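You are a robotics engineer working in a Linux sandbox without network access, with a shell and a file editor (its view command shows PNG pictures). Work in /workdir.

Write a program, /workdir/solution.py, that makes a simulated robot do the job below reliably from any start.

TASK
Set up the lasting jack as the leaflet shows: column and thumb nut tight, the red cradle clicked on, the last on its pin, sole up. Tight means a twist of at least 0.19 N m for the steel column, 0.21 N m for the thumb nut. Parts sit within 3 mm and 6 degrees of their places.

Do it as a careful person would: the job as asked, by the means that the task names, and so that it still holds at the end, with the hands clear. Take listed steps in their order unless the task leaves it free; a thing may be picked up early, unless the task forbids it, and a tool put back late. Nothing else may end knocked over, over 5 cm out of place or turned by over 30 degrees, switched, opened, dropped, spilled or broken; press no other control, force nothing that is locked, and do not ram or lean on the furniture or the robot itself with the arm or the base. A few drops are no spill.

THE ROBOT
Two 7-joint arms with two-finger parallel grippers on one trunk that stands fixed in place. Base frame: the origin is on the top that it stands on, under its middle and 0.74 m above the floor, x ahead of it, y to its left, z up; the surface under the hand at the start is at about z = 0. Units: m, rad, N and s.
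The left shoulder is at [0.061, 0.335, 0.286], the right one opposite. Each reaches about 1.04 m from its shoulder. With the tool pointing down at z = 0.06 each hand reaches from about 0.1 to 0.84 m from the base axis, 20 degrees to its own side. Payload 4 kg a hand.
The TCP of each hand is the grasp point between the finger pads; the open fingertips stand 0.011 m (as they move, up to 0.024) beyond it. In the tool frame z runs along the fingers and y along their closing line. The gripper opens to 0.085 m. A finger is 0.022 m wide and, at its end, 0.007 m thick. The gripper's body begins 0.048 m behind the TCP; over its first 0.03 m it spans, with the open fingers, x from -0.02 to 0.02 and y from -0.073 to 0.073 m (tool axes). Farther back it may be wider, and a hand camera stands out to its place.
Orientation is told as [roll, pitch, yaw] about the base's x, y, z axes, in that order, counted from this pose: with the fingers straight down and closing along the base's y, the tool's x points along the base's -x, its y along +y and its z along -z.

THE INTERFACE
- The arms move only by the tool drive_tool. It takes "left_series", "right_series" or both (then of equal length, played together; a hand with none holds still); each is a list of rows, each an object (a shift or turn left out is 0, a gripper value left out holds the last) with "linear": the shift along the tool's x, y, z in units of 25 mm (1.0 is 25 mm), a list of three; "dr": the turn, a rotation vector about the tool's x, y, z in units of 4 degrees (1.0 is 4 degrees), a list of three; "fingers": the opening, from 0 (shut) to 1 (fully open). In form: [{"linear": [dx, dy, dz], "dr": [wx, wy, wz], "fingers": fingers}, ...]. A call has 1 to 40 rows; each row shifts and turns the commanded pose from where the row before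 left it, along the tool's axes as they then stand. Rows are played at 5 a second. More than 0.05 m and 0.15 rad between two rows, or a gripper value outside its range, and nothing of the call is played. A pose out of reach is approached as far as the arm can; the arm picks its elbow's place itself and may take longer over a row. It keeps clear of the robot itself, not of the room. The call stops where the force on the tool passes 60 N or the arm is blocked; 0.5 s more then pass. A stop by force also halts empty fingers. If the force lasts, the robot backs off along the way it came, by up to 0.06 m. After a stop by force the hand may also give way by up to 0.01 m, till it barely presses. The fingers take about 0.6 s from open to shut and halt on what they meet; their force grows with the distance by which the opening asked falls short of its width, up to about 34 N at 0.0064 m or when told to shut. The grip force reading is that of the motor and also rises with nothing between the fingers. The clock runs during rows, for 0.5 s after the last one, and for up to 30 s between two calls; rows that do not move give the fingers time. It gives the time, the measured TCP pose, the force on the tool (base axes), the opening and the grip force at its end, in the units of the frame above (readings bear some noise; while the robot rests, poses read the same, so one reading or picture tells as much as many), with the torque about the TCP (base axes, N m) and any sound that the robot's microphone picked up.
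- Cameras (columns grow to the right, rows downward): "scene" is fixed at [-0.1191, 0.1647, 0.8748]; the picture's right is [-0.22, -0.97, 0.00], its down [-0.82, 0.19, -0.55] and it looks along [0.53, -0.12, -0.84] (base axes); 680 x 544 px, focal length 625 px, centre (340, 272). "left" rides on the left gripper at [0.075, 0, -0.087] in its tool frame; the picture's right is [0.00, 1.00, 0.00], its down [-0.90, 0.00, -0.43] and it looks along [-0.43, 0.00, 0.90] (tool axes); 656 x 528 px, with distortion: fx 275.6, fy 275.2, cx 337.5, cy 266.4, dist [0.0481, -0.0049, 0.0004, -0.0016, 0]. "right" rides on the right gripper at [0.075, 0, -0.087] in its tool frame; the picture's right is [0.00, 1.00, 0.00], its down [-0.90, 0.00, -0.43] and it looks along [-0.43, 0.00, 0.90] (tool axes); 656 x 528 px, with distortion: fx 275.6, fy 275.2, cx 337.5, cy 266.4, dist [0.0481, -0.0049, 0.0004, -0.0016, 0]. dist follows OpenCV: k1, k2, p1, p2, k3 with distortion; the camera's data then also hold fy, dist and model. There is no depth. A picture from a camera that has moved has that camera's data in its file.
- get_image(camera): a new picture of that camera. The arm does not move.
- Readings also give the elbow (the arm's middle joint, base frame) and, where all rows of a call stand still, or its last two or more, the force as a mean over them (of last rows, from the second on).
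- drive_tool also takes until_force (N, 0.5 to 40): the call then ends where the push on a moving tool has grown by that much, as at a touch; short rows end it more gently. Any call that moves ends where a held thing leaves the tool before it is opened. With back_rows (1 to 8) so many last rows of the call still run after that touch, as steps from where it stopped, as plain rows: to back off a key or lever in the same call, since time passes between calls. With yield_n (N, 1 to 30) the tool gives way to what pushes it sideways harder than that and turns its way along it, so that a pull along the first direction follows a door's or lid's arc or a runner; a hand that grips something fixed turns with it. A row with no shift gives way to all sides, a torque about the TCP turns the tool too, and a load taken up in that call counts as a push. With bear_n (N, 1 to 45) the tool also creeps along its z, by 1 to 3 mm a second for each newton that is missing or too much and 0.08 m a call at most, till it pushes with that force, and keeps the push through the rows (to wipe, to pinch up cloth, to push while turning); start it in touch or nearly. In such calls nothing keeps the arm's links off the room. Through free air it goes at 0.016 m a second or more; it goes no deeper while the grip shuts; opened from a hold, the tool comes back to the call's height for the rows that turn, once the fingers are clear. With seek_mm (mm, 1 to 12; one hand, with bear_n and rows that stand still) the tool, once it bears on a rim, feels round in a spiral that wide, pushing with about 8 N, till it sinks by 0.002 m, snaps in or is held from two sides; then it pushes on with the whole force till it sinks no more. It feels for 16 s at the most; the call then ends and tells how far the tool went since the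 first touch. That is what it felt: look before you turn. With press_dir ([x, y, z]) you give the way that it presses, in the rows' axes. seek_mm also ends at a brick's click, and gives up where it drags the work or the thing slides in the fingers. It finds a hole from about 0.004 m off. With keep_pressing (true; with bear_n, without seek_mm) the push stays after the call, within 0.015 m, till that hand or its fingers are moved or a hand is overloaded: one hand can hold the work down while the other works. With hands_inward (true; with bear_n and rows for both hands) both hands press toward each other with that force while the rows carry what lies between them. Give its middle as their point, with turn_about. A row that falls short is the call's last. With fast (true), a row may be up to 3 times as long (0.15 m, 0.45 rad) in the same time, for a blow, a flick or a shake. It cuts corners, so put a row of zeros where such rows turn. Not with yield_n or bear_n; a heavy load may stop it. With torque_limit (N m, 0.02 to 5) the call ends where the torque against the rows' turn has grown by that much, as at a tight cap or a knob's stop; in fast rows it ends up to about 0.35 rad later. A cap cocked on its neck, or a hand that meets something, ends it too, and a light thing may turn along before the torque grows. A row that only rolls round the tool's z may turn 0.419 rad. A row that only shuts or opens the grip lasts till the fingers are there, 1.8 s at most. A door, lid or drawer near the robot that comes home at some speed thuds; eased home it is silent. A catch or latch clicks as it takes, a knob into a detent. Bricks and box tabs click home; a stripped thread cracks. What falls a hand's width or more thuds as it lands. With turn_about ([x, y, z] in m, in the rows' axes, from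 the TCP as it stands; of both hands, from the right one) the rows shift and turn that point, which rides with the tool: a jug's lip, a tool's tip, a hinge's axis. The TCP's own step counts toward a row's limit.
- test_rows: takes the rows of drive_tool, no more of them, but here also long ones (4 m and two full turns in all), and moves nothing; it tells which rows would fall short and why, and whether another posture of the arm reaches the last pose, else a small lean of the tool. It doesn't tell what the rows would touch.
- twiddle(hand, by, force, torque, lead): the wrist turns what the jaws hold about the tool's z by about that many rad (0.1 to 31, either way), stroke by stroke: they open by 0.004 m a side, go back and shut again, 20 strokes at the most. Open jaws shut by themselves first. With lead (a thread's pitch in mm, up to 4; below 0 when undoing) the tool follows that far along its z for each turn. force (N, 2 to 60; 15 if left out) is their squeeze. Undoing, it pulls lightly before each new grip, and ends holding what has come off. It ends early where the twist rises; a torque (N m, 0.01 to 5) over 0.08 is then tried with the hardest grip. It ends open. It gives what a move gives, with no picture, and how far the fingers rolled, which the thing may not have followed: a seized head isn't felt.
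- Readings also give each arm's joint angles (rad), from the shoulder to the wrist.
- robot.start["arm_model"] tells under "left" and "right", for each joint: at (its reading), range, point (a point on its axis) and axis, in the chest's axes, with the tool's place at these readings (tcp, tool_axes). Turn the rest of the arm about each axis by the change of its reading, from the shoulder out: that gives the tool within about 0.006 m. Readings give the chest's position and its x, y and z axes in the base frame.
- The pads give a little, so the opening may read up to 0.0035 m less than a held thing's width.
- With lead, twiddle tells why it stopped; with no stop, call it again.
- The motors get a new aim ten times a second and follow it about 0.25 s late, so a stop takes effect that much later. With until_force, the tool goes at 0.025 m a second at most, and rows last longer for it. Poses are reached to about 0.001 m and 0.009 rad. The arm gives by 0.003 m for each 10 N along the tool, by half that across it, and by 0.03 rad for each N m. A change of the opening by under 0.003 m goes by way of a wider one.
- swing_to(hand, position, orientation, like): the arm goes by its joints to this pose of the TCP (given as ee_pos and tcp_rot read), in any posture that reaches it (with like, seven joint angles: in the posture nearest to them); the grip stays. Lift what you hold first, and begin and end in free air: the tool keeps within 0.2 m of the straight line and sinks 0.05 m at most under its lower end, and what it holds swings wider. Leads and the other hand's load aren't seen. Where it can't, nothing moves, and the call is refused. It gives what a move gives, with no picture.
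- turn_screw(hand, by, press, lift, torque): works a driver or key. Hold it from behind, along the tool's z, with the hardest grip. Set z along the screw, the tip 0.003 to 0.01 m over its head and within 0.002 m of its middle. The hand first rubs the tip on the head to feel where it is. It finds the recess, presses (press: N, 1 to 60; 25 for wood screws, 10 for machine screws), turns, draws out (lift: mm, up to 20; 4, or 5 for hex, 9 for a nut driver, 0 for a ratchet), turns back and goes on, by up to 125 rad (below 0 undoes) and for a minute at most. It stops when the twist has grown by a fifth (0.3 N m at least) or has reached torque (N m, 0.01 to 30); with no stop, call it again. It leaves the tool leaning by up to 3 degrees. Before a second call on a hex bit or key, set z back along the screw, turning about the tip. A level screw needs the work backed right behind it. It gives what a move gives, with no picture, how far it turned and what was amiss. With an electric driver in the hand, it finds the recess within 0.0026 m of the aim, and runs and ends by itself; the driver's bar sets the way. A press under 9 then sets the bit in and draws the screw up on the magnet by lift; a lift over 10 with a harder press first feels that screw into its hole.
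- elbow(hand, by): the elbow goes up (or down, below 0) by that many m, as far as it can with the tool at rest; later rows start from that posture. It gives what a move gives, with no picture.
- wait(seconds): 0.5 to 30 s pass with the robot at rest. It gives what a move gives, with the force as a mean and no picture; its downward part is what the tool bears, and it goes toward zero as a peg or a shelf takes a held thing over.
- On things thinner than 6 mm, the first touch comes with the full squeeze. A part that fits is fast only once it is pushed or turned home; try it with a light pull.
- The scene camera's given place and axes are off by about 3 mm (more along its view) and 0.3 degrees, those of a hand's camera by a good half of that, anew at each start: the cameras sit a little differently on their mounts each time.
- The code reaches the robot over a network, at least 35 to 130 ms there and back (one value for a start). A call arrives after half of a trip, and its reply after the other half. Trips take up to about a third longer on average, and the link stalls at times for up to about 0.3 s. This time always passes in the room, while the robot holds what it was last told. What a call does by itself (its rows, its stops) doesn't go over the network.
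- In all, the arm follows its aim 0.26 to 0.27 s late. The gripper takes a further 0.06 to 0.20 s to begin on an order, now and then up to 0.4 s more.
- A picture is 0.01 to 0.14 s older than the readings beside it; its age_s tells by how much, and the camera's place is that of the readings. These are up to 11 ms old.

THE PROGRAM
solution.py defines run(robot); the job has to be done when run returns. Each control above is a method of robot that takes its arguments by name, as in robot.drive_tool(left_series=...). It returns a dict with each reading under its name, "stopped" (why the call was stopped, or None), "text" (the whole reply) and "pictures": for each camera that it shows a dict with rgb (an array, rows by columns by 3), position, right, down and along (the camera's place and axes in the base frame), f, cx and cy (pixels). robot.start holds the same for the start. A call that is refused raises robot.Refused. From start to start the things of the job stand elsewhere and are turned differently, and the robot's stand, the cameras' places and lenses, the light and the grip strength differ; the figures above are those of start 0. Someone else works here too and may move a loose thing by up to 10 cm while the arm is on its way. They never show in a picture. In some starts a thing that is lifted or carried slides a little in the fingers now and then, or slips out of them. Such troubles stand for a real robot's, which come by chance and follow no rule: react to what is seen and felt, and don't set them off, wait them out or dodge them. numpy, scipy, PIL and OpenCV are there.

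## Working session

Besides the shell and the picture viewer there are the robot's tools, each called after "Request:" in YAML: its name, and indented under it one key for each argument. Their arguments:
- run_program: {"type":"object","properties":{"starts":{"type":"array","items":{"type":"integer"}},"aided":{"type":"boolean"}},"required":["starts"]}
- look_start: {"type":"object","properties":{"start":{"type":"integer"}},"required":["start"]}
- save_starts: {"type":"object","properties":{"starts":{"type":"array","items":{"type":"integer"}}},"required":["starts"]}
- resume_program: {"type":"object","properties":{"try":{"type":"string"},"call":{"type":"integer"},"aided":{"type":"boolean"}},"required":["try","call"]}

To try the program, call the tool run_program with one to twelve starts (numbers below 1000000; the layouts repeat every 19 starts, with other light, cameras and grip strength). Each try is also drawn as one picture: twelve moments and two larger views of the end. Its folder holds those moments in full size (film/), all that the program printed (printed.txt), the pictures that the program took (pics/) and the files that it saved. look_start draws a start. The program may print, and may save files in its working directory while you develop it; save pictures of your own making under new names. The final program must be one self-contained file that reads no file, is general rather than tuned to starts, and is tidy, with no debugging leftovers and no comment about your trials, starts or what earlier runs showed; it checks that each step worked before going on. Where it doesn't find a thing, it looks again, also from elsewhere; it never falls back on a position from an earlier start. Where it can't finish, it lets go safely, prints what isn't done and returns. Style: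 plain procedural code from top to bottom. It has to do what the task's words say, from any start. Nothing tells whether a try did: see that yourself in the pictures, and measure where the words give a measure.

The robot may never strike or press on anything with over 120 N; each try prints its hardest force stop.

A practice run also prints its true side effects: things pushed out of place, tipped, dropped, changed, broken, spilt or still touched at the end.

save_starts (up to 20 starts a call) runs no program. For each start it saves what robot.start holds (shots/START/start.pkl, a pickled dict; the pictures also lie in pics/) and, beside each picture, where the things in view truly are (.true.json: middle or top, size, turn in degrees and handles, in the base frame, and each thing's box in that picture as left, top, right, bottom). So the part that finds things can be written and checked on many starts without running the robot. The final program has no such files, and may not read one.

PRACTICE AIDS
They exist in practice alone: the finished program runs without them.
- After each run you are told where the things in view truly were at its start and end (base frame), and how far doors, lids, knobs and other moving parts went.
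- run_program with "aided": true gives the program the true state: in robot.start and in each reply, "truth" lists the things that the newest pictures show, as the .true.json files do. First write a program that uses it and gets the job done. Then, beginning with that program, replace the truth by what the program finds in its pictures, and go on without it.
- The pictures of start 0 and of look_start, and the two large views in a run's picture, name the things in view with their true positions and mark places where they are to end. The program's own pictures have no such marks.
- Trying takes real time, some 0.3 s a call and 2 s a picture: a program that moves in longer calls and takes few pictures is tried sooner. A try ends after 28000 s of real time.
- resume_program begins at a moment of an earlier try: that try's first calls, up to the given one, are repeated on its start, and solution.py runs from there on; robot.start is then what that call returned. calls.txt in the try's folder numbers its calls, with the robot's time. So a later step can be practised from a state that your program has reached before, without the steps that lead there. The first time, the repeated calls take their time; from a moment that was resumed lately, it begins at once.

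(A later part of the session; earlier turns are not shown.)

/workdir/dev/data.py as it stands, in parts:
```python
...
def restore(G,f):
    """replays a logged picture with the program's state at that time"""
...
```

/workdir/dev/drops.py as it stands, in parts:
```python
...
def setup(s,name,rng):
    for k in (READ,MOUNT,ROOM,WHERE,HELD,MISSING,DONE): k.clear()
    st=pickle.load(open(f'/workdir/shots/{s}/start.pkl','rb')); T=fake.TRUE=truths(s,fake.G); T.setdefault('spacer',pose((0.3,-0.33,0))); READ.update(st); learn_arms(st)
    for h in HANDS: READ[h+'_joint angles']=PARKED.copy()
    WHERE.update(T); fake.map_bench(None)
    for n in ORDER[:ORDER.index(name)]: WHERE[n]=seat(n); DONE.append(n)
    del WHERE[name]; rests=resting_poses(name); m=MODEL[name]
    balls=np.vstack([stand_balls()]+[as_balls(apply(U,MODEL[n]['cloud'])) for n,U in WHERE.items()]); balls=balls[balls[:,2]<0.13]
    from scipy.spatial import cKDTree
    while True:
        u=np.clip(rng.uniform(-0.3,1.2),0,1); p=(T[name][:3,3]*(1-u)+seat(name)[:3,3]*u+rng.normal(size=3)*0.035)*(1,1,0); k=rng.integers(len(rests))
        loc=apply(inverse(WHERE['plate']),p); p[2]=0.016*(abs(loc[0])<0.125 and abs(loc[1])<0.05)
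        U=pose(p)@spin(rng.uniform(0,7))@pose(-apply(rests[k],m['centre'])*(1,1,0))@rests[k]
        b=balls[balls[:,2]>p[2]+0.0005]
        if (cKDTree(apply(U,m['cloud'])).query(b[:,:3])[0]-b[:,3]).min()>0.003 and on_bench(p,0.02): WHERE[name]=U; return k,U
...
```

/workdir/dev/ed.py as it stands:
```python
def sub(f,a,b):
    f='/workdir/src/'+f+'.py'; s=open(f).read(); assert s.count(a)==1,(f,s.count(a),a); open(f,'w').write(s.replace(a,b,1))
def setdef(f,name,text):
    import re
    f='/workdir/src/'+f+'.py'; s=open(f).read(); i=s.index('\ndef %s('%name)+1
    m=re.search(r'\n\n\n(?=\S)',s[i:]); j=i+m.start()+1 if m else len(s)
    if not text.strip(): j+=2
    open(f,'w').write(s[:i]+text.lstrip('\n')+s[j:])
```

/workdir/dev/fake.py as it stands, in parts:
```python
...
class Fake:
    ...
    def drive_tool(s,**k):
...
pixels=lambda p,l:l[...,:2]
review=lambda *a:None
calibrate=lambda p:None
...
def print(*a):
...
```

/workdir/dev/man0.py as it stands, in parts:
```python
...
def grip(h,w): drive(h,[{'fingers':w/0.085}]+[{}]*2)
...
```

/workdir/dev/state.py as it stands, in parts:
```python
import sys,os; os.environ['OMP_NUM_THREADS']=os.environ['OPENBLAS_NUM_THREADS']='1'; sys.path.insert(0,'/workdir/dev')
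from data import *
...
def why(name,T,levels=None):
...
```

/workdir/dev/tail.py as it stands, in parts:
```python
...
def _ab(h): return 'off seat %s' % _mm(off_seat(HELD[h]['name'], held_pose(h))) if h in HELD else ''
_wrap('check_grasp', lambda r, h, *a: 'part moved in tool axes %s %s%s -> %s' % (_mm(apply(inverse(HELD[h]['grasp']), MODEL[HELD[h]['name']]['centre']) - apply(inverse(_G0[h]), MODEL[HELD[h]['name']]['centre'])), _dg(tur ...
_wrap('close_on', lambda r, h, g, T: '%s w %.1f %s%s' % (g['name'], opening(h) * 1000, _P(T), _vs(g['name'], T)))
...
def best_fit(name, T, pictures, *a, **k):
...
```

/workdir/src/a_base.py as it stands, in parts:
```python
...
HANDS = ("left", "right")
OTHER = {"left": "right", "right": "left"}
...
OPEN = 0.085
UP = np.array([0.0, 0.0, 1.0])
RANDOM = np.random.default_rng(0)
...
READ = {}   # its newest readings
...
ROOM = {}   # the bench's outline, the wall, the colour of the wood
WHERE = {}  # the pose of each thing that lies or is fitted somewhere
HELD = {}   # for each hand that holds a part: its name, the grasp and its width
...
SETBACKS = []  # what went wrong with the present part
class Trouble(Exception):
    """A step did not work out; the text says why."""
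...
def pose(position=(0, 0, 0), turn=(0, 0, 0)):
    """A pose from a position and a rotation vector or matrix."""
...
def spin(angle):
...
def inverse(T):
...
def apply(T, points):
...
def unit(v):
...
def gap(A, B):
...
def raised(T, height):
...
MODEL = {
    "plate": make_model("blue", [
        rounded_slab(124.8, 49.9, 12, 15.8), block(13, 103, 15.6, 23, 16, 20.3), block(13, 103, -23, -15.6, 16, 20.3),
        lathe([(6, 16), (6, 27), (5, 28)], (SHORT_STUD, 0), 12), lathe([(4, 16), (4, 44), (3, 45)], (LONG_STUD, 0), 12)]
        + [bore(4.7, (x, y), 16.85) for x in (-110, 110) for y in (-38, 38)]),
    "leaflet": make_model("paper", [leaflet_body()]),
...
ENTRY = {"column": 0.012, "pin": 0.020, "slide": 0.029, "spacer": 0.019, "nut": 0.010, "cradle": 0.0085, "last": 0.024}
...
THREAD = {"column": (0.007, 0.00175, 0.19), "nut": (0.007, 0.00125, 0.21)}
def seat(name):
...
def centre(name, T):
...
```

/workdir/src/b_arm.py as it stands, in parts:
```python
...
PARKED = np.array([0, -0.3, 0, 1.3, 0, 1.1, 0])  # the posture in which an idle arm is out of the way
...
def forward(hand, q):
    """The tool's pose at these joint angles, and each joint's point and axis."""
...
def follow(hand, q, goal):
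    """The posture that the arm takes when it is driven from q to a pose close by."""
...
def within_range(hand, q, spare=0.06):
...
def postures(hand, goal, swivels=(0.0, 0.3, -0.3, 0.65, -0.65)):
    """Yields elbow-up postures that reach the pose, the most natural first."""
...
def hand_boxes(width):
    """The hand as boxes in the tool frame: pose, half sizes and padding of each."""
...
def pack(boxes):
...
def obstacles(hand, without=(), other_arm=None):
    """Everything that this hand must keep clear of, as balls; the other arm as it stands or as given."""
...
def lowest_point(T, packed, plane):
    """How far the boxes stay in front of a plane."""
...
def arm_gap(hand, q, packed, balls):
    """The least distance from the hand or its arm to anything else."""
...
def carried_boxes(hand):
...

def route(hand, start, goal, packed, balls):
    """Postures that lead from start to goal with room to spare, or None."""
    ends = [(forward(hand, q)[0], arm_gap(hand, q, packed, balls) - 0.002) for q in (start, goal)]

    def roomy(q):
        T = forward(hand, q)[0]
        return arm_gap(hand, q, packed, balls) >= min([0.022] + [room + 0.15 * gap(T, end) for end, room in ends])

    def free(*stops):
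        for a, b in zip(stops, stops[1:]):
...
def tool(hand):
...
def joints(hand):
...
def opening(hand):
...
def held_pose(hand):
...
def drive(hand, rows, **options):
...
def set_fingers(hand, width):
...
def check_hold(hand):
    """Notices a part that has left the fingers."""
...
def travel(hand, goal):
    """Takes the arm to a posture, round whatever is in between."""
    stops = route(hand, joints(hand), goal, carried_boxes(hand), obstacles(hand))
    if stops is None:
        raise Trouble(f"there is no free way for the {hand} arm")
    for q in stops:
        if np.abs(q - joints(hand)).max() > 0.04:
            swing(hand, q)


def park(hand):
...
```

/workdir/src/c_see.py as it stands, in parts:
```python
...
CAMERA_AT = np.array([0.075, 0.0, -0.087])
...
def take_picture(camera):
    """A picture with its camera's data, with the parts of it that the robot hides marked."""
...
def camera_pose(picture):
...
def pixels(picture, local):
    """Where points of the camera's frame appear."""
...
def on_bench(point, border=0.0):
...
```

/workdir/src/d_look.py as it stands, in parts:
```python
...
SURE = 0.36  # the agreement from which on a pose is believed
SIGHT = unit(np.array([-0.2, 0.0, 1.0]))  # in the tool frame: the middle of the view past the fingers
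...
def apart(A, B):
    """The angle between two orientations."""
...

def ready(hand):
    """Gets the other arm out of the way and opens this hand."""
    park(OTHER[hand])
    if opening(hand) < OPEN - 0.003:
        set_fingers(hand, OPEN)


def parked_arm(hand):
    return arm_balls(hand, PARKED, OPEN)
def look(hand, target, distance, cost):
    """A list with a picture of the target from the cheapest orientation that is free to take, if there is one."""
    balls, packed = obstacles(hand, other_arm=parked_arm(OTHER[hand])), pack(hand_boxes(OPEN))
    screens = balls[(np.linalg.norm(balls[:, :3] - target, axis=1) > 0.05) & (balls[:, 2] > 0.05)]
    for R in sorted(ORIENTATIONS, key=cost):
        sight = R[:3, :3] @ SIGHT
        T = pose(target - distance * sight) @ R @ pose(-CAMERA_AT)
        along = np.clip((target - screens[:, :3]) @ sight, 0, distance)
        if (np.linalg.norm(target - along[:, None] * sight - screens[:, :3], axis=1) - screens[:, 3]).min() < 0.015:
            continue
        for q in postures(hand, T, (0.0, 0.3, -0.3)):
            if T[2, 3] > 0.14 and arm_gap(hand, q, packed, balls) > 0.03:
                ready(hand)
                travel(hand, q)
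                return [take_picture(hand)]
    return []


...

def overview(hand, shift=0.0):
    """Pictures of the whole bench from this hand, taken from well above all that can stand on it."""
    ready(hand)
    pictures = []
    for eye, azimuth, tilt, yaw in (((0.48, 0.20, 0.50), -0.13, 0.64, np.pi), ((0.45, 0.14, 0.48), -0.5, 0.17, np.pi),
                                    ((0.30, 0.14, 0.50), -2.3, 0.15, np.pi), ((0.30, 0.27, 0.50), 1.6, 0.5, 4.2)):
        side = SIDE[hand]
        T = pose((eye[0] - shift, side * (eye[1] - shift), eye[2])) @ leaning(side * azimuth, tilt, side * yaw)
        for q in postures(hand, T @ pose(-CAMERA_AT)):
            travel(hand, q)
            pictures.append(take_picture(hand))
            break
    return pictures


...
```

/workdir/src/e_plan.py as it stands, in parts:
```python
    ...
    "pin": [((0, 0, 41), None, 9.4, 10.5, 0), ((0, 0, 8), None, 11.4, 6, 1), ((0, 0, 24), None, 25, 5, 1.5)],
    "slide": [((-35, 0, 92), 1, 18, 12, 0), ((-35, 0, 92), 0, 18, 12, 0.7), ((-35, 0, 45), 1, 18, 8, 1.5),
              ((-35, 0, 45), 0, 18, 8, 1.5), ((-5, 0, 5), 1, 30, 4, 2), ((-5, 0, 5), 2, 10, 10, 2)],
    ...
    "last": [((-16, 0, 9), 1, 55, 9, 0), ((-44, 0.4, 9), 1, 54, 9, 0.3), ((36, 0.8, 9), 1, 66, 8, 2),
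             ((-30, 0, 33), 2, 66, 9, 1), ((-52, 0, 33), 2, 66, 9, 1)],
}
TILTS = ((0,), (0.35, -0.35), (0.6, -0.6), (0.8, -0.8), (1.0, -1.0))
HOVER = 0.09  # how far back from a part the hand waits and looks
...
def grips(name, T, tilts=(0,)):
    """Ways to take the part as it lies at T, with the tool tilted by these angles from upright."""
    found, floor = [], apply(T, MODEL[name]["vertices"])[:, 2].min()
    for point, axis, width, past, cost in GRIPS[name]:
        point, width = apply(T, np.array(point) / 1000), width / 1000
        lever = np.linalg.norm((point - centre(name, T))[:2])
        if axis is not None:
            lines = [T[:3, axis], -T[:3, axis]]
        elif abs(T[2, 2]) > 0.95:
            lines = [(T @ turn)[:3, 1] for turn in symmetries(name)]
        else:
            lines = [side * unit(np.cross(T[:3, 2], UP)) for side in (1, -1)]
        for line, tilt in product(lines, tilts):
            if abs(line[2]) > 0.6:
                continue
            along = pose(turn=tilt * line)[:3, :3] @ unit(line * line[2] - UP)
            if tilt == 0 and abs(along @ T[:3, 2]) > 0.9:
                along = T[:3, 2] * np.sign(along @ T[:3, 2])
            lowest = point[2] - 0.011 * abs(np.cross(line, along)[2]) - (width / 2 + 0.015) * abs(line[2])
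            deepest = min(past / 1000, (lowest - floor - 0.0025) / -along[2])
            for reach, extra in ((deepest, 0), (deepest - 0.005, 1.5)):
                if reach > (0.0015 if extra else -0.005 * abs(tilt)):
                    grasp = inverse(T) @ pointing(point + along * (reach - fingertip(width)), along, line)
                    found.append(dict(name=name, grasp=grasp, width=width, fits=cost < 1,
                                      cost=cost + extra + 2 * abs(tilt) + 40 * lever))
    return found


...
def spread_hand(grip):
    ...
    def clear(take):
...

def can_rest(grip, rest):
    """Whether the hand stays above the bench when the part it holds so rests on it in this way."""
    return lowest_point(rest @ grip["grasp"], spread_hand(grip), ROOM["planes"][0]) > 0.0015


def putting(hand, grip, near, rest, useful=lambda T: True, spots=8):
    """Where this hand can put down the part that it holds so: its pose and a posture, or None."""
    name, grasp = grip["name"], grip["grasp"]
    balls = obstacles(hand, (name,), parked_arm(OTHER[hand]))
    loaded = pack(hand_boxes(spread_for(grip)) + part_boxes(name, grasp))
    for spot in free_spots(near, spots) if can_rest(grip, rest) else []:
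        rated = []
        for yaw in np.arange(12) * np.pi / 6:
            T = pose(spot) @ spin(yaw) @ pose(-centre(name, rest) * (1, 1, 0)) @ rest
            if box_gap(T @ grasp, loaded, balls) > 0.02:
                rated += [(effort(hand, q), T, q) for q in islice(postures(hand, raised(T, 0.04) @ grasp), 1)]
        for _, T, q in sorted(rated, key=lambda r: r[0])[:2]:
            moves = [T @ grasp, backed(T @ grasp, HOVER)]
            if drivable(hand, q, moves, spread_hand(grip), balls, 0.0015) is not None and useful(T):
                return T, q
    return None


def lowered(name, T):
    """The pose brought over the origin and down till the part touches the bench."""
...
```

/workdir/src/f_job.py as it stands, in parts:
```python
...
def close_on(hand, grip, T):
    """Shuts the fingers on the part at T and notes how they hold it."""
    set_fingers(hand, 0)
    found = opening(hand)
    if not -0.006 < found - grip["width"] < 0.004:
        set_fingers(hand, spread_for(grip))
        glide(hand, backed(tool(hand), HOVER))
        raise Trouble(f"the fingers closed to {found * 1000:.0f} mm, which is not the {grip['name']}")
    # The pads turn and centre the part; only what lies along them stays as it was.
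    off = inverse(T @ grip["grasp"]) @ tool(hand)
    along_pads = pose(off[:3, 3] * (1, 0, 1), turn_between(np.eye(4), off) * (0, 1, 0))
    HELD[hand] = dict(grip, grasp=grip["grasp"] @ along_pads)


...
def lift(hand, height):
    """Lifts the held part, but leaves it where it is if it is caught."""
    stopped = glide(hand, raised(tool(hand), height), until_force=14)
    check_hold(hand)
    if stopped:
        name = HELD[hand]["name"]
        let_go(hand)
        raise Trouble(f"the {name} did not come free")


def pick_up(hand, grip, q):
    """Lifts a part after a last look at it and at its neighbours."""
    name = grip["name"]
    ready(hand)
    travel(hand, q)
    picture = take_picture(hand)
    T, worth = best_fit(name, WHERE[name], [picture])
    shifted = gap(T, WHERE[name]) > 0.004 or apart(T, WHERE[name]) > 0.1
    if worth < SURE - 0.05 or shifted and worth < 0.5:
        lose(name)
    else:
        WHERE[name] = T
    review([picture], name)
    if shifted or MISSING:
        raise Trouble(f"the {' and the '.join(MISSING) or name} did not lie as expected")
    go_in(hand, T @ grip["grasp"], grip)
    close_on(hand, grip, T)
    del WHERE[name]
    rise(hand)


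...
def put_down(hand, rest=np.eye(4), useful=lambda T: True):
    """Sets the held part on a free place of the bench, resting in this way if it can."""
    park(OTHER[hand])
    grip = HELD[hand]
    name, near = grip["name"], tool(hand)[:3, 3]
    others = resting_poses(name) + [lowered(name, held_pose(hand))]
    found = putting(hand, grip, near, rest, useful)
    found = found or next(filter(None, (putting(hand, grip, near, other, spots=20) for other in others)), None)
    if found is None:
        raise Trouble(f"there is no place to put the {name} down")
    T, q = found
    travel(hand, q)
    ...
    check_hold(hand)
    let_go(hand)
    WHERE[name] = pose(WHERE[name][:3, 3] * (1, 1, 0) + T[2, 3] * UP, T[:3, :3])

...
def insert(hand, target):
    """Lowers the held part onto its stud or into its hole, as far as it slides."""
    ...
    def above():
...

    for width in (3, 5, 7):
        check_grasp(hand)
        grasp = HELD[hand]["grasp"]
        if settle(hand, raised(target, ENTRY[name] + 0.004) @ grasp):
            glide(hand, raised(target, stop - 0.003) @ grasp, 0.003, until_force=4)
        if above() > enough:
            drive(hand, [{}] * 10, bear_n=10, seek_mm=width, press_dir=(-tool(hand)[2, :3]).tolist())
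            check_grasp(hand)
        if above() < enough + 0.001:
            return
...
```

View /tmp/a.png

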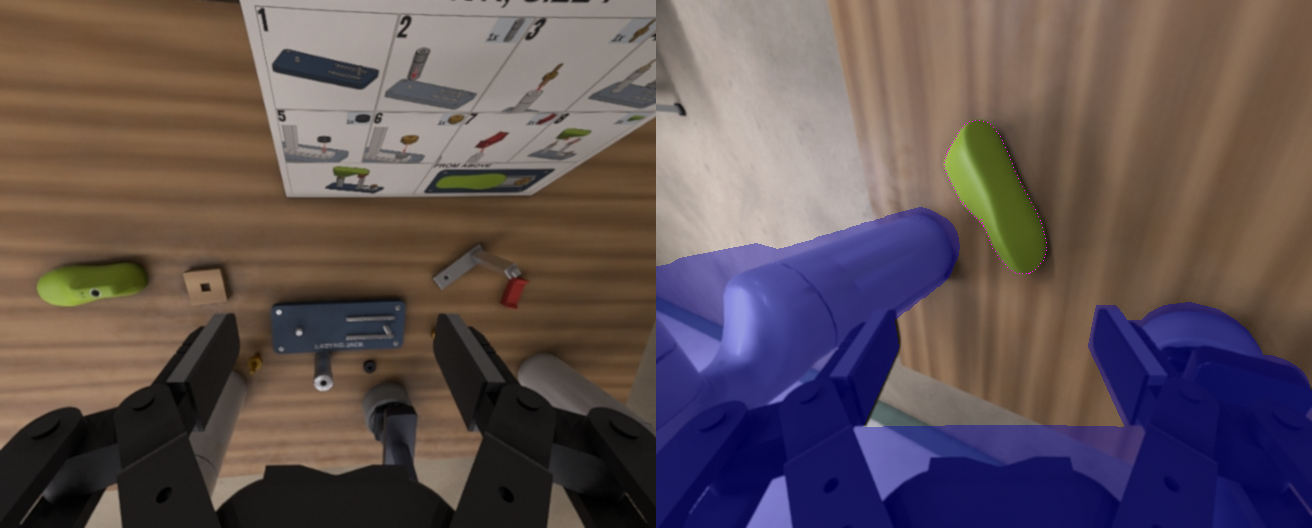

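```bash
cd /workdir; grep -v "^   #\|TEXT\|PIC\|on_its_way\|< find" runs/015_start6/log.txt | sed -n '/=========== last/,$p' | head -42 | cut -c1-150 | grep -v "free_hands\|> check\|< check"; echo; grep -v "^   #\|TEXT\|PIC\|on_its_way\|< find" runs/015_start2/log.txt | sed -n '/=========== nut/,/=========== cradle/p' | grep "plan_for\|!!\|search\|put_down\|pass_over" | cut -c1-150; grep -h "REFUSED" runs/015*/log.txt | cut -c1-250 | sort | uniq -c
```

```text
> fit =========== last
< plan_for last last ['takes'] left w55 tilt 0 q [-0.534  0.433  0.001  2.038 -0.001  0.67  -1.665] cpu 0.8
> pick_up left last [390.4 505.2 -0.0] tilt 0.0 yaw -54.0
  fit last 0.89 moved [0.7 0.1 0.0] 0.1  | err [-0.2 0.7 0.0] true tilt 0 yaw -144.0
< close_on last w 54.8 [391.1 505.3 -0.0] tilt 0.0 yaw -53.9 | err [-0.2 0.7 0.0] true tilt 0 yaw -144.0 cpu 0.0
< pick_up last missing [] cpu 0.2
> pass_over left
!! travel TROUBLE the last slipped out of the fingers
!! pass_over TROUBLE the last slipped out of the fingers
!! fit TROUBLE the last slipped out of the fingers
> fit =========== last
> search last
  fit last 0.85 moved [0.0 0.0 -0.0] 0.0  | err [-0.7 0.5 0.0] true tilt 0 yaw -104.0
  fit last 0.86 moved [0.2 0.1 -0.6] 0.3  | err [-0.7 0.7 -0.5] true tilt 0 yaw -104.0
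< search last[404.0 493.8 -0.0] tilt 0.0 yaw -14.6 | err [-0.7 0.5 0.0] true tilt 0 yaw -104.0 cpu 4.4
< plan_for last last ['takes'] left w55 tilt 0 q [-0.476  0.428  0.001  2.048 -0.001  0.666 -2.411] cpu 0.7
> pick_up left last [404.0 493.8 -0.0] tilt 0.0 yaw -14.6
  fit last 0.87 moved [-0.1 0.1 0.0] 0.2  | err [-0.8 0.6 0.0] true tilt 0 yaw -104.0
< close_on last w 54.5 [403.9 493.9 -0.0] tilt 0.0 yaw -14.4 | err [-0.8 -0.4 0.0] true tilt 0 yaw -104.0 cpu 0.0
< pick_up last missing [] cpu 0.2
> pass_over left
  fit last 0.63 moved [4.5 0.3 -5.1] 3.4  | err [1.0 0.7 -0.7] true tilt 90 yaw 1.0
!! close_on TROUBLE the fingers closed to 59 mm, which is not the last
!! pass_over TROUBLE the fingers closed to 59 mm, which is not the last
!! fit TROUBLE the fingers closed to 59 mm, which is not the last
> put_down left
  fit last 0.59 moved [0.1 0.4 0.1] 0.8  | err [-0.4 -0.1 1.0] true tilt 3 yaw 150.0
< put_down  cpu 1.0
> fit =========== last
< plan_for last last ['takes'] left w55 tilt 0 q [ 0.909  0.775 -0.001  1.348  0.     1.018 -1.957] cpu 1.2
> pick_up left last [396.5 -128.2 0.0] tilt 0.0 yaw -120.0
  fit last 0.89 moved [0.1 -1.7 0.0] 0.8  | err [0.4 0.6 0.1] true tilt 0 yaw 151.0
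< close_on last w 55.0 [396.7 -129.9 0.0] tilt 0.0 yaw -119.2 | err [0.4 0.6 0.1] true tilt 0 yaw 151.0 cpu 0.0
< pick_up last missing [] cpu 0.2

< plan_for nut nut ['rest', 'useful'] left w32 tilt 20 q [ 1.687  0.864 -0.39   1.304  0.655  1.244  0.883] cpu 3.7
!! travel TROUBLE there is no free way for the left arm
!! pick_up TROUBLE there is no free way for the left arm
!! fit TROUBLE there is no free way for the left arm
< plan_for nut nut ['rest', 'useful'] left w32 tilt 20 q [ 1.687  0.864 -0.39   1.304  0.655  1.244  0.883] cpu 3.0
!! travel TROUBLE there is no free way for the left arm
!! pick_up TROUBLE there is no free way for the left arm
!! fit TROUBLE there is no free way for the left arm
< plan_for nut nut ['rest', 'useful'] left w32 tilt 20 q [ 1.666  0.797 -0.414  1.459  0.728  1.111  1.037] cpu 3.4
!! travel TROUBLE there is no free way for the left arm
!! pick_up TROUBLE there is no free way for the left arm
!! fit TROUBLE there is no free way for the left arm
< plan_for nut nut ['rest', 'useful'] left w32 tilt 20 q [ 1.626  0.735 -0.442  1.605  0.804  0.974  1.199] cpu 3.3
> put_down left
!! travel TROUBLE the nut slipped out of the fingers
!! put_down TROUBLE the nut slipped out of the fingers
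!! fit TROUBLE the nut slipped out of the fingers
> search nut
< search nut[31.2 -261.2 18.0] tilt 180.0 yaw 0.0 | err [-0.8 -0.2 -0.0] true tilt 180 yaw -22.0 cpu 5.8
< plan_for nut nut ['takes'] left w32 tilt 20 q [1.715 0.607 0.003 1.777 0.31  0.453 2.479] cpu 0.8
> pass_over left
< pass_over  cpu 2.0
      1    REFUSED swing_to swing_to was refused: it found no way there; nothing moved
```

```bash
cd /workdir; cat > /tmp/e.py <<'E'
import sys; sys.path.insert(0,'/workdir/dev')
from ed import *
sub('e_plan','''[((-35, 0, 92), 1, 18, 12, 0), ((-35, 0, 92), 0, 18, 12, 0.7),''','''[((-35, 0, 92), 0, 18, 12, 0), ((-35, 0, 92), 1, 18, 12, 0.9),''')
sub('e_plan','''((-30, 0, 33), 2, 66, 9, 1), ((-52, 0, 33), 2, 66, 9, 1)],''','''((-30, 0, 33), 2, 66, 12, 1), ((-52, 0, 33), 2, 66, 12, 1), ((46, 1.4, 15), 2, 31, 12, 2)],''')
sub('e_plan','''TILTS = ((0,), (0.35, -0.35), (0.6, -0.6), (0.8, -0.8), (1.0, -1.0))''','''TILTS = ((0, 0.1, -0.1, 0.2, -0.2), (0.35, -0.35), (0.5, -0.5, 0.65, -0.65), (0.8, -0.8), (1.0, -1.0), (1.2, -1.2))''')
sub('e_plan','''cost=cost + extra + 2 * abs(tilt) + 40 * lever))''','''cost=cost + extra + 0.8 * (tilt != 0) + 2 * abs(tilt) + 40 * lever))''')
sub('f_job','''if not -0.006 < found - grip["width"] < 0.004:''','''if not -0.006 < found - grip["width"] < 0.003 + 0.08 * grip["width"]:''')
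sub('b_arm','''def route(hand, start, goal, packed, balls):
    """Postures that lead from start to goal with room to spare, or None."""''','''def route(hand, start, goal, packed, balls, margin):
    """Postures that lead from start to goal with this much room to spare (less near the ends), or None."""''')
sub('b_arm','''>= min([0.022] + [room + 0.15 * gap(T, end) for end, room in ends])''','''>= min([margin] + [room + 300 * margin ** 2 * gap(T, end)
                                                                 for end, room in ends])''')
sub('b_arm','''    stops = route(hand, joints(hand), goal, carried_boxes(hand), obstacles(hand))
''','''    routes = (route(hand, joints(hand), goal, carried_boxes(hand), obstacles(hand), margin) for margin in (0.022, 0.011))
    stops = next(filter(None, routes), None)
''')
E
python /tmp/e.py; cat > /tmp/t.py <<'E'
import sys; sys.path.insert(0,'/workdir/dev')
from state import *
L=open('runs/015_start2/log.txt').read().split('\n'); i=[k for k,l in enumerate(L) if '=========== nut' in l][0]
v=next(l for l in L[i::-1] if 'PIC' in l).split()[1]
p=restore(G,f'runs/015_start2/{v}.pkl'); WHERE['spacer']=seat('spacer')
for h in HANDS: READ[h+'_joint angles']=PARKED.copy()
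q=np.array([ 1.687,0.864,-0.39,1.304,0.655,1.244,0.883]); h='left'; pk=carried_boxes(h); b=obstacles(h)
print(forward(h,q)[0],arm_gap(h,q,pk,b))
for m in (0.022,0.011):
    t=time.time(); print(route(h,PARKED,q,pk,b,m),time.time()-t)
T=forward(h,q)[0]
for way in ((0,0,1),(1,0,0),(1,0,1),(1,1,1),-T[:3,2]):
    qq=q;U=T; o=[]
    for k in range(10):
        U=pose(0.02*unit(np.array(way,float)))@U; qq=follow(h,qq,U); o.append(arm_gap(h,qq,pk,b))
    print(way,np.array(o))
E
python /tmp/t.py
```

```text
[[-0.939 -0.     0.343 -0.014]
 [-0.     1.    -0.    -0.215]
 [-0.343 -0.001 -0.939  0.112]
 [ 0.     0.     0.     1.   ]] 0.02901239694405456
None 7.468109846115112
None 5.645708322525024
(0, 0, 1) [0.023 0.02  0.019 0.019 0.019 0.019 0.017 0.012 0.008 0.003]
(1, 0, 0) [ 0.015  0.002 -0.007 -0.012 -0.011 -0.01  -0.008 -0.     0.008  0.008]
(1, 0, 1) [ 0.014 -0.    -0.011 -0.016 -0.019 -0.018 -0.017 -0.018 -0.013 -0.006]
(1, 1, 1) [0.024 0.022 0.024 0.031 0.04  0.04  0.04  0.04  0.04  0.038]
[-0.343  0.     0.939] [ 0.026  0.022  0.019  0.016  0.013  0.009  0.005  0.001 -0.003 -0.007]
```

```bash
cd /workdir; cat > /tmp/e.py <<'E'
import sys; sys.path.insert(0,'/workdir/dev')
from ed import *
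setdef('b_arm','route','''
def sweep(a, b):
    """About how far the hand moves between two postures."""
    return np.abs(b - a) @ (0.5, 0.6, 0.4, 0.5, 0.25, 0.3, 0.12)


def route(hand, start, goal, packed, balls):
    """Postures that lead from start to goal with room to spare, or None."""
    ends = [(forward(hand, q)[0], arm_gap(hand, q, packed, balls) - 0.002) for q in (start, goal)]

    def roomy(q):
        T = forward(hand, q)[0]
        return arm_gap(hand, q, packed, balls) >= min([0.02] + [room + 0.12 * gap(T, end) for end, room in ends])

    def free(a, b):
        n = int(sweep(a, b) / 0.025) + 2
        return all(roomy(a + (b - a) * i / n) for i in sorted(range(1, n + 1), key=lambda i: i % 4))

    def over(q, height):
        T = forward(hand, q)[0]
        for _ in range(int(max(0, height - T[2, 3]) / 0.02)):
            T = raised(T, 0.02)
            higher = follow(hand, q, T)
            if not within_range(hand, higher):
                break
            q = higher
        return q

    def straightened(path):
        k = next((k for k in range(len(path) - 1, 1, -1) if free(path[0], path[k])), 1)
        return [path[k]] + (straightened(path[k:]) if k < len(path) - 1 else [])

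    if free(start, goal):
        return [goal]
    for height in (0.13, 0.2, 0.28, 0.38):
        a, b = over(start, height), over(goal, height)
        if free(a, b) and free(start, a) and free(goal, b):
            return [a, b, goal]
    # Failing that, paths branch out at random from both ends until two of them can be joined.
    trees = [[[q]] + [[q, up] for up in (over(q, 0.2), over(q, 0.3)) if free(q, up)] for q in (start, goal)]
    for attempt in range(3000):
        growing, others = trees[attempt % 2], trees[1 - attempt % 2]
        aim = (start + goal + PARKED) / 3 + RANDOM.normal(size=7) * (0.9, 0.5, 0.5, 0.5, 0.7, 0.6, 1.5)
        path = min(growing, key=lambda p: sweep(p[-1], aim))
        q = path[-1] + (aim - path[-1]) * min(1, RANDOM.uniform(0.03, 0.3) / sweep(path[-1], aim))
        place = forward(hand, q)[0][:3, 3]
        if within_range(hand, q) and (hand not in HELD or on_bench(place) and place[2] < 0.5) and free(path[-1], q):
            growing.append(path + [q])
            partner = min(others, key=lambda p: sweep(p[-1], q))
            if free(q, partner[-1]):
                return straightened((path + [q] + partner[::-1])[::-1 if attempt % 2 else 1])
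    return None
''')
sub('b_arm','''    routes = (route(hand, joints(hand), goal, carried_boxes(hand), obstacles(hand), margin) for margin in (0.022, 0.011))
    stops = next(filter(None, routes), None)
''','''    stops = route(hand, joints(hand), goal, carried_boxes(hand), obstacles(hand))
''')
E
python /tmp/e.py; sed -i 's/^for m in (0.022,0.011):/for m in range(4):/; s/print(route(h,PARKED,q,pk,b,m),time.time()-t)/r=route(h,PARKED,q,pk,b); print([forward(h,x)[0][:3,3] for x in r or []],time.time()-t)/; /^for way/,$d' /tmp/t.py; python /tmp/t.py
```

```text
[[-0.939 -0.     0.343 -0.014]
 [-0.     1.    -0.    -0.215]
 [-0.343 -0.001 -0.939  0.112]
 [ 0.     0.     0.     1.   ]] 0.02901239694405456
[array([ 0.068, -0.192,  0.36 ]), array([-0.029, -0.169,  0.265]), array([-0.071, -0.213,  0.109]), array([-0.014, -0.215,  0.112])] 3.8234927654266357
[array([ 0.098, -0.056,  0.521]), array([ 0.019, -0.141,  0.151]), array([-0.014, -0.215,  0.112])] 2.550645589828491
[array([0.348, 0.457, 0.607]), array([ 0.005, -0.163,  0.226]), array([-0.06 , -0.198,  0.152]), array([-0.014, -0.215,  0.112])] 1.4860100746154785
[array([-0.007, -0.071,  0.135]), array([-0.014, -0.215,  0.112])] 1.7217950820922852
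```

```bash
cd /workdir; cat > /tmp/e.py <<'E'
import sys; sys.path.insert(0,'/workdir/dev')
from ed import *
setdef('d_look','ready','''
def ready(hand):
    """Opens this hand and gets the other arm out of the way, unless that holds a part."""
    if OTHER[hand] not in HELD:
        park(OTHER[hand])
    if opening(hand) < OPEN - 0.003:
        set_fingers(hand, OPEN)
''')
sub('d_look','''    balls, packed = obstacles(hand, other_arm=parked_arm(OTHER[hand])), pack(hand_boxes(OPEN))
''','''    balls = obstacles(hand, other_arm=None if OTHER[hand] in HELD else parked_arm(OTHER[hand]))
    packed = pack(hand_boxes(OPEN))
''')
sub('d_look','''def overview(hand''','''def look_at_load(holder):
    """A list with a picture of a held part by the other hand, taken across the holder's own line of sight."""
    hand, T = OTHER[holder], tool(holder)
    target = centre(HELD[holder]["name"], held_pose(holder))
    own = unit(target - apply(T, CAMERA_AT))
    # The fingers hide a small part from their two sides.
    hiding = T[:3, 1] * (MODEL[HELD[holder]["name"]]["size"] < 0.1)
    return look(hand, target, 0.24, lambda R: abs(R[:3, :3] @ SIGHT @ own) + 0.6 * abs(R[:3, :3] @ SIGHT @ hiding)
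                + 0.1 * apart(R, tool(hand)))


def overview(hand''')
setdef('f_job','check_grasp','''
def check_grasp(hand, others=(), doubt=False):
    """Looks whether the part has slid in the fingers; one camera judges depth poorly, so in doubt two are used."""
    name, axes = HELD[hand]["name"], tool(hand)[:3, :3]
    pictures = [take_picture(hand), *others]
    check_hold(hand)
    before = held_pose(hand)
    spread = (0.005, 0.002, 0.005, 0.08, 0.1, 0.05) if name == "last" else (0.004, 0.0003, 0.004, 0.01, 0.06, 0.01)

    def change(T, picture):
        view = inverse(camera_pose(picture))
        places = [pixels(picture, apply(view @ pose_, MODEL[name]["skin"])) for pose_ in (before, T)]
        return np.linalg.norm(places[0] - places[1], axis=1).mean()

    if not others:
        after, worth = best_fit(name, before, pictures, spread, axes)
        if not doubt and name not in ("slide", "last") and worth > 0.45 and change(after, pictures[0]) < 2.5:
            return
        pictures += look_at_load(hand)
        park(OTHER[hand])
    after, worth = best_fit(name, before, pictures, spread, axes)
    for swivel in (0.25, -0.25, 0.5, -0.5, 0.8, -0.8, 1.2, -1.2) if worth < 0.45 else ():
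        turned = tool(hand) @ pose(turn=(0, swivel, 0)) @ inverse(HELD[hand]["grasp"])
        after, worth = max((after, worth), best_fit(name, turned, pictures, spread, axes), key=lambda f: f[1])
    if len(pictures) > 1 and worth > SURE and (name == "last" or change(after, pictures[0]) > 2.5
                                              or change(after, pictures[1]) > 1.2):
        HELD[hand]["grasp"] = inverse(after) @ tool(hand)
''')
sub('f_job','''    for width in (3, 5, 7):
        check_grasp(hand)
        grasp = HELD[hand]["grasp"]
        if settle''','''    for width in (0, 3, 5, 7):
        check_grasp(hand, doubt=width > 0)
        grasp = HELD[hand]["grasp"]
        if apart(target @ grasp, planned) > 0.25:
            raise Trouble(f"the {name} has turned in the fingers")
        if settle''')
sub('f_job','''        if above() > enough:
            drive(hand, [{}] * 10, bear_n=10, seek_mm=width, press_dir=(-tool(hand)[2, :3]).tolist())
            check_grasp(hand)
''','''        if above() > enough and (width or above() < ENTRY[name] - 0.003):
            drive(hand, [{}] * 10, bear_n=10, seek_mm=max(width, 2), press_dir=(-tool(hand)[2, :3]).tolist())
''')
sub('f_job','''    name = HELD[hand]["name"]
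    stop = THREAD''','''    name, planned = HELD[hand]["name"], tool(hand)
    stop = THREAD''')
sub('f_job','''    if worth < SURE - 0.05 or shifted''','''    if worth < SURE or shifted''')
E
python /tmp/e.py; grep -h -A6 "> pick_up" runs/015*/log.txt >/dev/null; python - <<'E'
import glob,re,collections
D=collections.defaultdict(list)
for f in glob.glob('/workdir/runs/015*/log.txt'):
    on=False
    for l in open(f):
        if l.startswith('> pick_up'): on=True
        elif on and l.startswith('  fit'): D[l.split()[1]].append(float(l.split()[2])); on=False
for k,v in D.items(): print(k,sorted(v))
E
```

```text
column [0.58, 0.6, 0.62, 0.64, 0.7, 0.76, 0.76, 0.78, 0.8]
pin [0.48, 0.49, 0.54, 0.57, 0.58, 0.62, 0.69, 0.72, 0.73, 0.76]
slide [0.31, 0.32, 0.36, 0.7, 0.73, 0.73, 0.74, 0.76, 0.76, 0.76, 0.77, 0.77, 0.78, 0.8, 0.8]
spacer [0.56, 0.61, 0.64, 0.64, 0.65, 0.69, 0.69, 0.73]
nut [0.62, 0.67, 0.68, 0.69, 0.69, 0.71, 0.76, 0.79]
cradle [0.0, 0.01, 0.81, 0.85, 0.85, 0.85, 0.87, 0.88, 0.88, 0.89, 0.89, 0.9]
last [0.09, 0.77, 0.78, 0.78, 0.8, 0.87, 0.87, 0.87, 0.88, 0.89, 0.89]
```

```bash
cd /workdir; cat > /tmp/e.py <<'E'
import sys; sys.path.insert(0,'/workdir/dev')
from ed import *
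sub('f_job','''seek_mm=max(width, 2), press_dir=(-tool(hand)[2, :3]).tolist())
''','''seek_mm=max(width, 2), press_dir=(-tool(hand)[2, :3]).tolist())
            check_grasp(hand)
''')
sub('f_job','''    if worth < SURE or shifted and worth < 0.5:''','''    if worth < (0.5 if shifted else 0.42 if len(SETBACKS) < 3 else 0.3):''')
E
python /tmp/e.py; sed -i 's/rng.normal(size=3)\*0.035/rng.normal(size=3)*0.05/' dev/drops.py; sed -i 's/^review=lambda \*a:None/review=lambda *a:None\nlook_at_load=lambda h:look(OTHER[h],centre(HELD[h]["name"],held_pose(h)),0.24,lambda R:R[2,2]*-1)/' dev/fake.py
(timeout 560 python dev/drops.py 30 last spacer cradle > /tmp/f1.txt 2>&1 & timeout 560 python dev/drops.py 30 nut slide pin column > /tmp/f2.txt 2>&1; wait); cat /tmp/f1.txt /tmp/f2.txt
```

```text
last 5 ppspppppspppp[13 r2 z0]pppppp(C20 r2)spsppsppp 52 s
spacer 2 ssss(C4 r1)sss(C8 r1)(C9 r1)ss(C12 r1)s(C14 r1)s(C16 r1)s(C18 r1)sssssss(C26 r1)(C27 r1)(C28 r1)(C29 r1) 92 s
cradle 6 pmppppmpppsmpmpmmmppppsppsmmmp 60 s
nut 4 sspsmsmsmmspmsppspppspmspsmmmm 82 s
slide 5 smmsppmmmmmmmsmmmmmmmmsmmsmpmm 58 s
pin 4 ssmsppmspmpmmsmpsspm(N20 r1)pssmsppsm 185 s
```

```bash
cd /workdir; cat > /tmp/e.py <<'E'
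import sys; sys.path.insert(0,'/workdir/dev')
from ed import *
setdef('e_plan','can_rest','''
def release_height(grip, rest):
    """How far above the bench the part, turned to rest in this way, has to be let go for the hand to stay clear."""
    return max(0.0, 0.002 - lowest_point(rest @ grip["grasp"], spread_hand(grip), ROOM["planes"][0]))


def can_rest(grip, rest):
    return release_height(grip, rest) < (0.008 if grip["name"] == "spacer" else 0.0005)
''')
sub('e_plan','''            T = pose(spot) @ spin(yaw) @''','''            T = pose(spot + release_height(grip, rest) * UP) @ spin(yaw) @''')
sub('f_job','''    WHERE[name] = pose(WHERE[name][:3, 3] * (1, 1, 0) + T[2, 3] * UP, T[:3, :3])''','''    WHERE[name] = pose(WHERE[name][:3, 3] * (1, 1, 0)) @ lowered(name, T)''')
E
python /tmp/e.py; cat > /tmp/t.py <<'E'
import sys; sys.path.insert(0,'/workdir/dev')
from drops import *
from fake import _print as P
src=open('/workdir/dev/state.py').read(); exec(src[src.index('def why'):].replace('print(','P('))
for name,i in [(a.split(':')[0],int(a.split(':')[1])) for a in sys.argv[1:]]:
    k,U=setup(i%19,name,np.random.default_rng(i)); P(name,i,k,centre(name,U),U[:3,0],U[:3,2],'plate',WHERE['plate'][:3,3],{n:centre(n,T)[:2] for n,T in WHERE.items() if np.linalg.norm(centre(n,T)-centre(name,U))<0.15 and n!=name}); why(name,U)
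E
cp /tmp/t.py dev/whydrop.py; (timeout 500 python dev/drops.py 24 column > /tmp/f2.txt 2>&1 & python dev/whydrop.py last:13 last:20 pin:20; timeout 400 python dev/drops.py 30 spacer ; wait); cat /tmp/f2.txt
```

```text
last 13 2 [ 0.84 -0.08  0.03] [ 0.71 -0.7   0.05] [ 0.67  0.66 -0.36] plate [0.45 0.06 0.  ] {}
(0, 0.1, -0.1, 0.2, -0.2) {'left ik': 36, 'right ik': 36} 0.04
(0.35, -0.35) {'left ik': 8, 'right ik': 8} 0.04
(0.5, -0.5, 0.65, -0.65) {'left ik': 6, 'right ik': 6, 'own': 10} 0.04
(0.8, -0.8) {'own': 6, 'left ik': 2, 'right ik': 2} 0.04
(1.0, -1.0) {'own': 6, 'left ik': 2, 'right ik': 2} 0.04
(1.2, -1.2) {'left ik': 4, 'right ik': 4, 'own': 4} 0.04
last 20 2 [0.11 0.05 0.03] [-0.16 -0.99  0.05] [ 0.92 -0.17 -0.36] plate [0.29 0.   0.  ] {}
(0, 0.1, -0.1, 0.2, -0.2) {'left OK': 16, 'right OK': 16, 'room': 20} 0.0324
(0.35, -0.35) {'room': 8} -0.0136
(0.5, -0.5, 0.65, -0.65) {'room': 16} -0.0129
(0.8, -0.8) {'room': 8} -0.0123
(1.0, -1.0) {'room': 8} -0.0076
(1.2, -1.2) {'room': 8} -0.0009
pin 20 1 [0.26 0.14 0.01] [-0.35 -0.93 -0.13] [ 0.94 -0.35  0.  ] plate [0.29 0.   0.  ] {'last': array([0.16, 0.1 ]), 'column': array([0.29, 0.07]), 'plate': array([ 0.29, -0.  ])}
(0, 0.1, -0.1, 0.2, -0.2) {'room': 40} 0.0006
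(0.35, -0.35) {'room': 16} -0.0025
(0.5, -0.5, 0.65, -0.65) {'room': 24} -0.003
(0.8, -0.8) {'room': 12} -0.0094
(1.0, -1.0) {'room': 12} -0.0094
(1.2, -1.2) {'room': 12} -0.0093
spacer 2 ssssmsssmmss(C12 r1)s(C14 r1)smsmsssssss(C26 r1)m(C28 r1)m 56 s
column 3 p<33s>smspsmsppp<38s>smspmssp<42s>sssp<42s>s 346 s
```

```bash
cd /workdir; grep -B7 "< screw_down" runs/015_start0/log.txt | grep -v TEXT | cut -c1-175 | tail -7; sed -n '110,113p' runs/015_start0/calls.txt | cut -c1-150; grep -h -B12 "< screw_down" runs/015_start*/log.txt | grep "STOP\|< screw" | sed -E 's/.* r\[[-0-9. ]+ ([-0-9.]+)\].* T\[.*, ([-0-9.]+)\] w.*(row [0-9]+).*/\1:\2 \3;/; s/< screw_down (True|False).*/\1\n/' | tr '\n' ' ' | sed 's/True  /True\n/g'
cat > solution.py <<'E'
import numpy as np
def run(robot):
    hand='right'
    def d(rows,**k): return robot.drive_tool(**{hand+'_series':rows},**k)
    d([{'fingers':0.55},{},{}]); r=d([{'fingers':0},{},{},{}])
    out=[]
    for i in range(16):
        r=d([{'dr':[0,0,-0.2]},{},{}])
        out.append('%.1f:%.2f'%(np.degrees(r[hand+'_tcp_rot'][2]),r[hand+'_ft_torque'][2]))
    print(' '.join(out))
E
```

```text
--
   #278 623.4 drive r4 p[362.9 59.3 63.7] r[-0.1 -0.1 -134.5] F[-0.2, -0.3, -0.1] T[-0.01, -0.01, -0.02] w46.5 g0   
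   #279 625.0 drive r7 p[362.5 60.0 63.7] r[-0.2 -0.1 -147.1] F[-0.6, -0.6, 0.4] T[-0.04, 0.05, -0.32] w30.8 g33 {'torque_limit': 0.29} {'stopped in row 3 (right hand)': 'the 
   #280 626.6 drive r4 p[362.5 59.7 63.6] r[-0.2 -0.2 -134.6] F[0.4, 0.2, 0.4] T[0.03, -0.01, 0.01] w46.3 g0   
   #281 628.1 drive r4 p[361.6 61.0 63.3] r[-0.2 -0.2 -134.6] F[-0.1, 1.1, 0.2] T[0.03, -0.01, -0.01] w46.3 g0   
   #282 630.8 drive r14 p[362.8 60.4 63.6] r[0.0 -0.1 -146.9] F[0.7, -0.6, 1.8] T[-0.09, -0.14, -0.22] w30.8 g34 {'torque_limit': 0.29} {'stopped in row 7 (right hand)': 'the 
< screw_down True off seat [0.2 0.3 7.0] cpu 0.3
110 278.7 s drive_tool
111 280.1 s drive_tool
112 282.1 s drive_tool
113 283.5 s drive_tool
-111.9:-0.34 row 3; -111.2:-0.2 row 4; True
-147.1:-0.32 row 3; -146.9:-0.22 row 7; True
61.5:-0.34 row 8; 179.4:-0.13 row 3; True
-59.4:-0.31 row 4; -60.8:-0.32 row 8; True
-110.0:-0.32 row 8; -22.3:-0.22 row 11; True
151.3:-0.34 row 8; -91.1:-0.16 row 3; True
-166.5:-0.11 row 4; -137.2:0.0 row 4; True
-5.5:-0.34 row 3; -4.9:-0.32 row 5; True
107.3:-0.36 row 4; 134.0:-0.24 row 3; True
-104.1:-0.25 row 8; 13.7:-0.17 row 3; True
120.7:-0.16 row 4; 119.2:-0.05 row 9; True
-106.9:-0.29 row 8; -0.9:-0.26 row 3; True
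107.8:-0.32 row 4; 135.0:-0.23 row 3; True
-105.1:-0.23 row 8; -15.4:-0.32 row 8; True
129.0:-0.28 row 3; 127.5:-0.26 row 5; True
```

Request:
resume_program:
  try: "015_start0"
  call: 112

```text
start 0: the program ran to its end; ended at 303 s after 18 calls; force stops 0; side effects: jack column is still touched; picture: runs/016_start0/film.png
truly, at the start (base frame, m): brass pin middle [0.626, 0.162, 0.026], turned -67.0 degrees; toe slide middle [0.116, 0.174, 0.057], turned -100.0 degrees; black spacer middle [0.183, 0.194, 0.005], turned -64.0 degrees; green last middle [0.545, 0.282, 0.033], turned -95.0 degrees; steel column middle [0.538, -0.014, 0.038], turned 78.0 degrees; thumb nut middle [0.118, -0.022, 0.009], turned 37.0 degrees; toe cradle middle [0.322, 0.214, 0.011], turned 18.0 degrees; leaflet middle [0.413, -0.276, 0.133], turned -170.0 degrees; pin holder middle [0.68, -0.03, 0.008], turned -175.0 degrees
truly, at the end (base frame, m): brass pin middle [0.626, 0.162, 0.026], turned -67.0 degrees; toe slide middle [0.116, 0.174, 0.057], turned -100.0 degrees; black spacer middle [0.183, 0.194, 0.005], turned -64.0 degrees; green last middle [0.545, 0.282, 0.033], turned -95.0 degrees; steel column middle [0.525, 0.06, 0.054], turned 94.0 degrees; thumb nut middle [0.118, -0.022, 0.009], turned 37.0 degrees; toe cradle middle [0.322, 0.214, 0.011], turned 18.0 degrees; pin holder middle [0.68, -0.03, 0.008], turned -175.0 degrees; leaflet middle [0.413, -0.276, 0.133], turned -170.0 degrees
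-111.0:-0.30 -109.9:-0.34 -109.2:-0.35 -108.3:-0.31 -107.5:-0.31 -106.8:-0.33 -105.8:-0.31 -105.3:-0.29 -104.3:-0.30 -103.4:-0.25 -102.9:-0.29 -101.9:-0.25 -101.0:-0.22 -100.4:-0.22 -99.3:-0.24 -98.7:-0.26
```

```bash
cd /workdir; for s in 13 3 1; do grep -B3 "< screw_down" runs/015_start$s/log.txt | grep "^   #" | cut -c1-110; done; sed -i "s/    hand='right'/    hand=min(('left','right'),key=lambda h:robot.start[h+'_ee_pos'][2])/; s/range(16)/range(22)/" solution.py; cp solution.py dev/breakaway.py
```

```text
   #117 287.6 drive r4 p[524.6 60.5 85.5] r[0.0 0.1 -90.4] F[0.0, 0.0, -0.6] T[-0.01, 0.02, 0.0] w47.6 g0   
   #118 289.1 drive r14 p[524.9 60.6 85.6] r[0.1 0.1 -91.1] F[-0.6, -0.2, 0.1] T[0.02, -0.04, -0.16] w31.6 g27
   #336 716.5 drive r4 p[361.6 60.9 63.6] r[0.0 0.0 -135.0] F[0.2, 0.0, 0.0] T[-0.01, -0.02, -0.02] w46.6 g0  
   #337 718.1 drive r14 p[362.2 60.1 63.3] r[0.0 0.0 -137.2] F[-0.6, -0.4, 1.3] T[-0.05, -0.01, 0.0] w31.0 g27
   #110 257.2 drive r4 p[290.1 75.6 85.8] r[-0.2 -0.2 15.5] F[-0.3, -0.7, -0.7] T[0.03, 0.01, 0.0] w47.8 g0   
   #111 258.8 drive r14 p[290.5 75.3 85.9] r[-0.2 -0.2 13.7] F[0.3, -0.4, 0.2] T[0.05, 0.0, -0.17] w31.6 g24 {
   #302 638.9 drive r4 p[289.9 -87.9 63.3] r[0.2 0.0 135.2] F[-1.1, 0.0, -0.1] T[0.0, 0.0, -0.03] w46.5 g0   
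   #303 641.9 drive r14 p[289.5 -86.8 63.2] r[0.0 0.0 119.2] F[0.9, -0.2, 1.2] T[-0.05, -0.03, -0.05] w30.8 g2
   #130 318.1 drive r4 p[290.1 75.2 85.2] r[0.1 -0.2 -180.0] F[0.4, -0.8, 0.6] T[0.02, 0.03, -0.01] w47.7 g0  
   #131 319.3 drive r14 p[289.8 75.0 85.3] r[0.1 -0.2 179.4] F[-0.8, 0.5, 0.5] T[-0.03, -0.02, -0.13] w31.9 g2
   #325 678.2 drive r4 p[289.7 -87.7 62.2] r[-0.2 0.3 -44.8] F[-0.2, -0.2, 0.5] T[-0.04, -0.03, -0.02] w46.6 g
   #326 681.1 drive r14 p[289.2 -86.6 61.1] r[-0.3 0.1 -60.8] F[-1.8, -0.2, -0.2] T[-0.04, -0.02, -0.32] w30.7
```

Request:
resume_program:
  try: "015_start13"
  call: 337

```text
start 13: the program ran to its end; ended at 746 s after 24 calls; force stops 0; side effects: jack nut is still touched; jack slide is still touched; picture: runs/017_start13/film.png
truly, at the start (base frame, m): brass pin middle [0.753, 0.007, 0.026], turned 78.0 degrees; toe slide middle [0.21, 0.243, 0.057], turned 19.0 degrees; black spacer middle [0.419, 0.184, 0.005], turned 48.0 degrees; green last middle [0.876, 0.007, 0.033], turned 130.0 degrees; steel column middle [0.519, 0.164, 0.038], turned -49.0 degrees; thumb nut middle [0.348, -0.079, 0.009], turned -131.0 degrees; toe cradle middle [0.201, -0.008, 0.011], turned 162.0 degrees; leaflet middle [0.463, -0.286, 0.133], turned 175.0 degrees; pin holder middle [0.68, -0.03, 0.008], turned -175.0 degrees
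truly, at the end (base frame, m): brass pin middle [0.728, -0.022, 0.014], turned 151.0 degrees; toe slide middle [0.394, 0.067, 0.074], turned -179.0 degrees; black spacer middle [0.358, 0.097, 0.029], turned 105.0 degrees; green last middle [0.876, 0.007, 0.033], turned 130.0 degrees; steel column middle [0.525, 0.06, 0.054], turned -46.0 degrees; thumb nut middle [0.362, 0.06, 0.044], turned 154.0 degrees; toe cradle middle [0.201, -0.008, 0.011], turned 162.0 degrees; pin holder middle [0.679, -0.031, 0.008], turned -177.0 degrees; leaflet middle [0.463, -0.286, 0.133], turned 175.0 degrees
-116.3:-0.18 -115.4:-0.31 -114.9:-0.24 -114.0:-0.24 -113.2:-0.28 -112.1:-0.26 -111.6:-0.26 -110.5:-0.26 -110.1:-0.27 -109.1:-0.31 -108.2:-0.27 -107.4:-0.31 -106.5:-0.29 -106.0:-0.27 -104.9:-0.22 -104.3:-0.26 -103.3:-0.27 -102.7:-0.22 -101.6:-0.21 -101.0:-0.22 -100.4:-0.22 -99.3:-0.26
```

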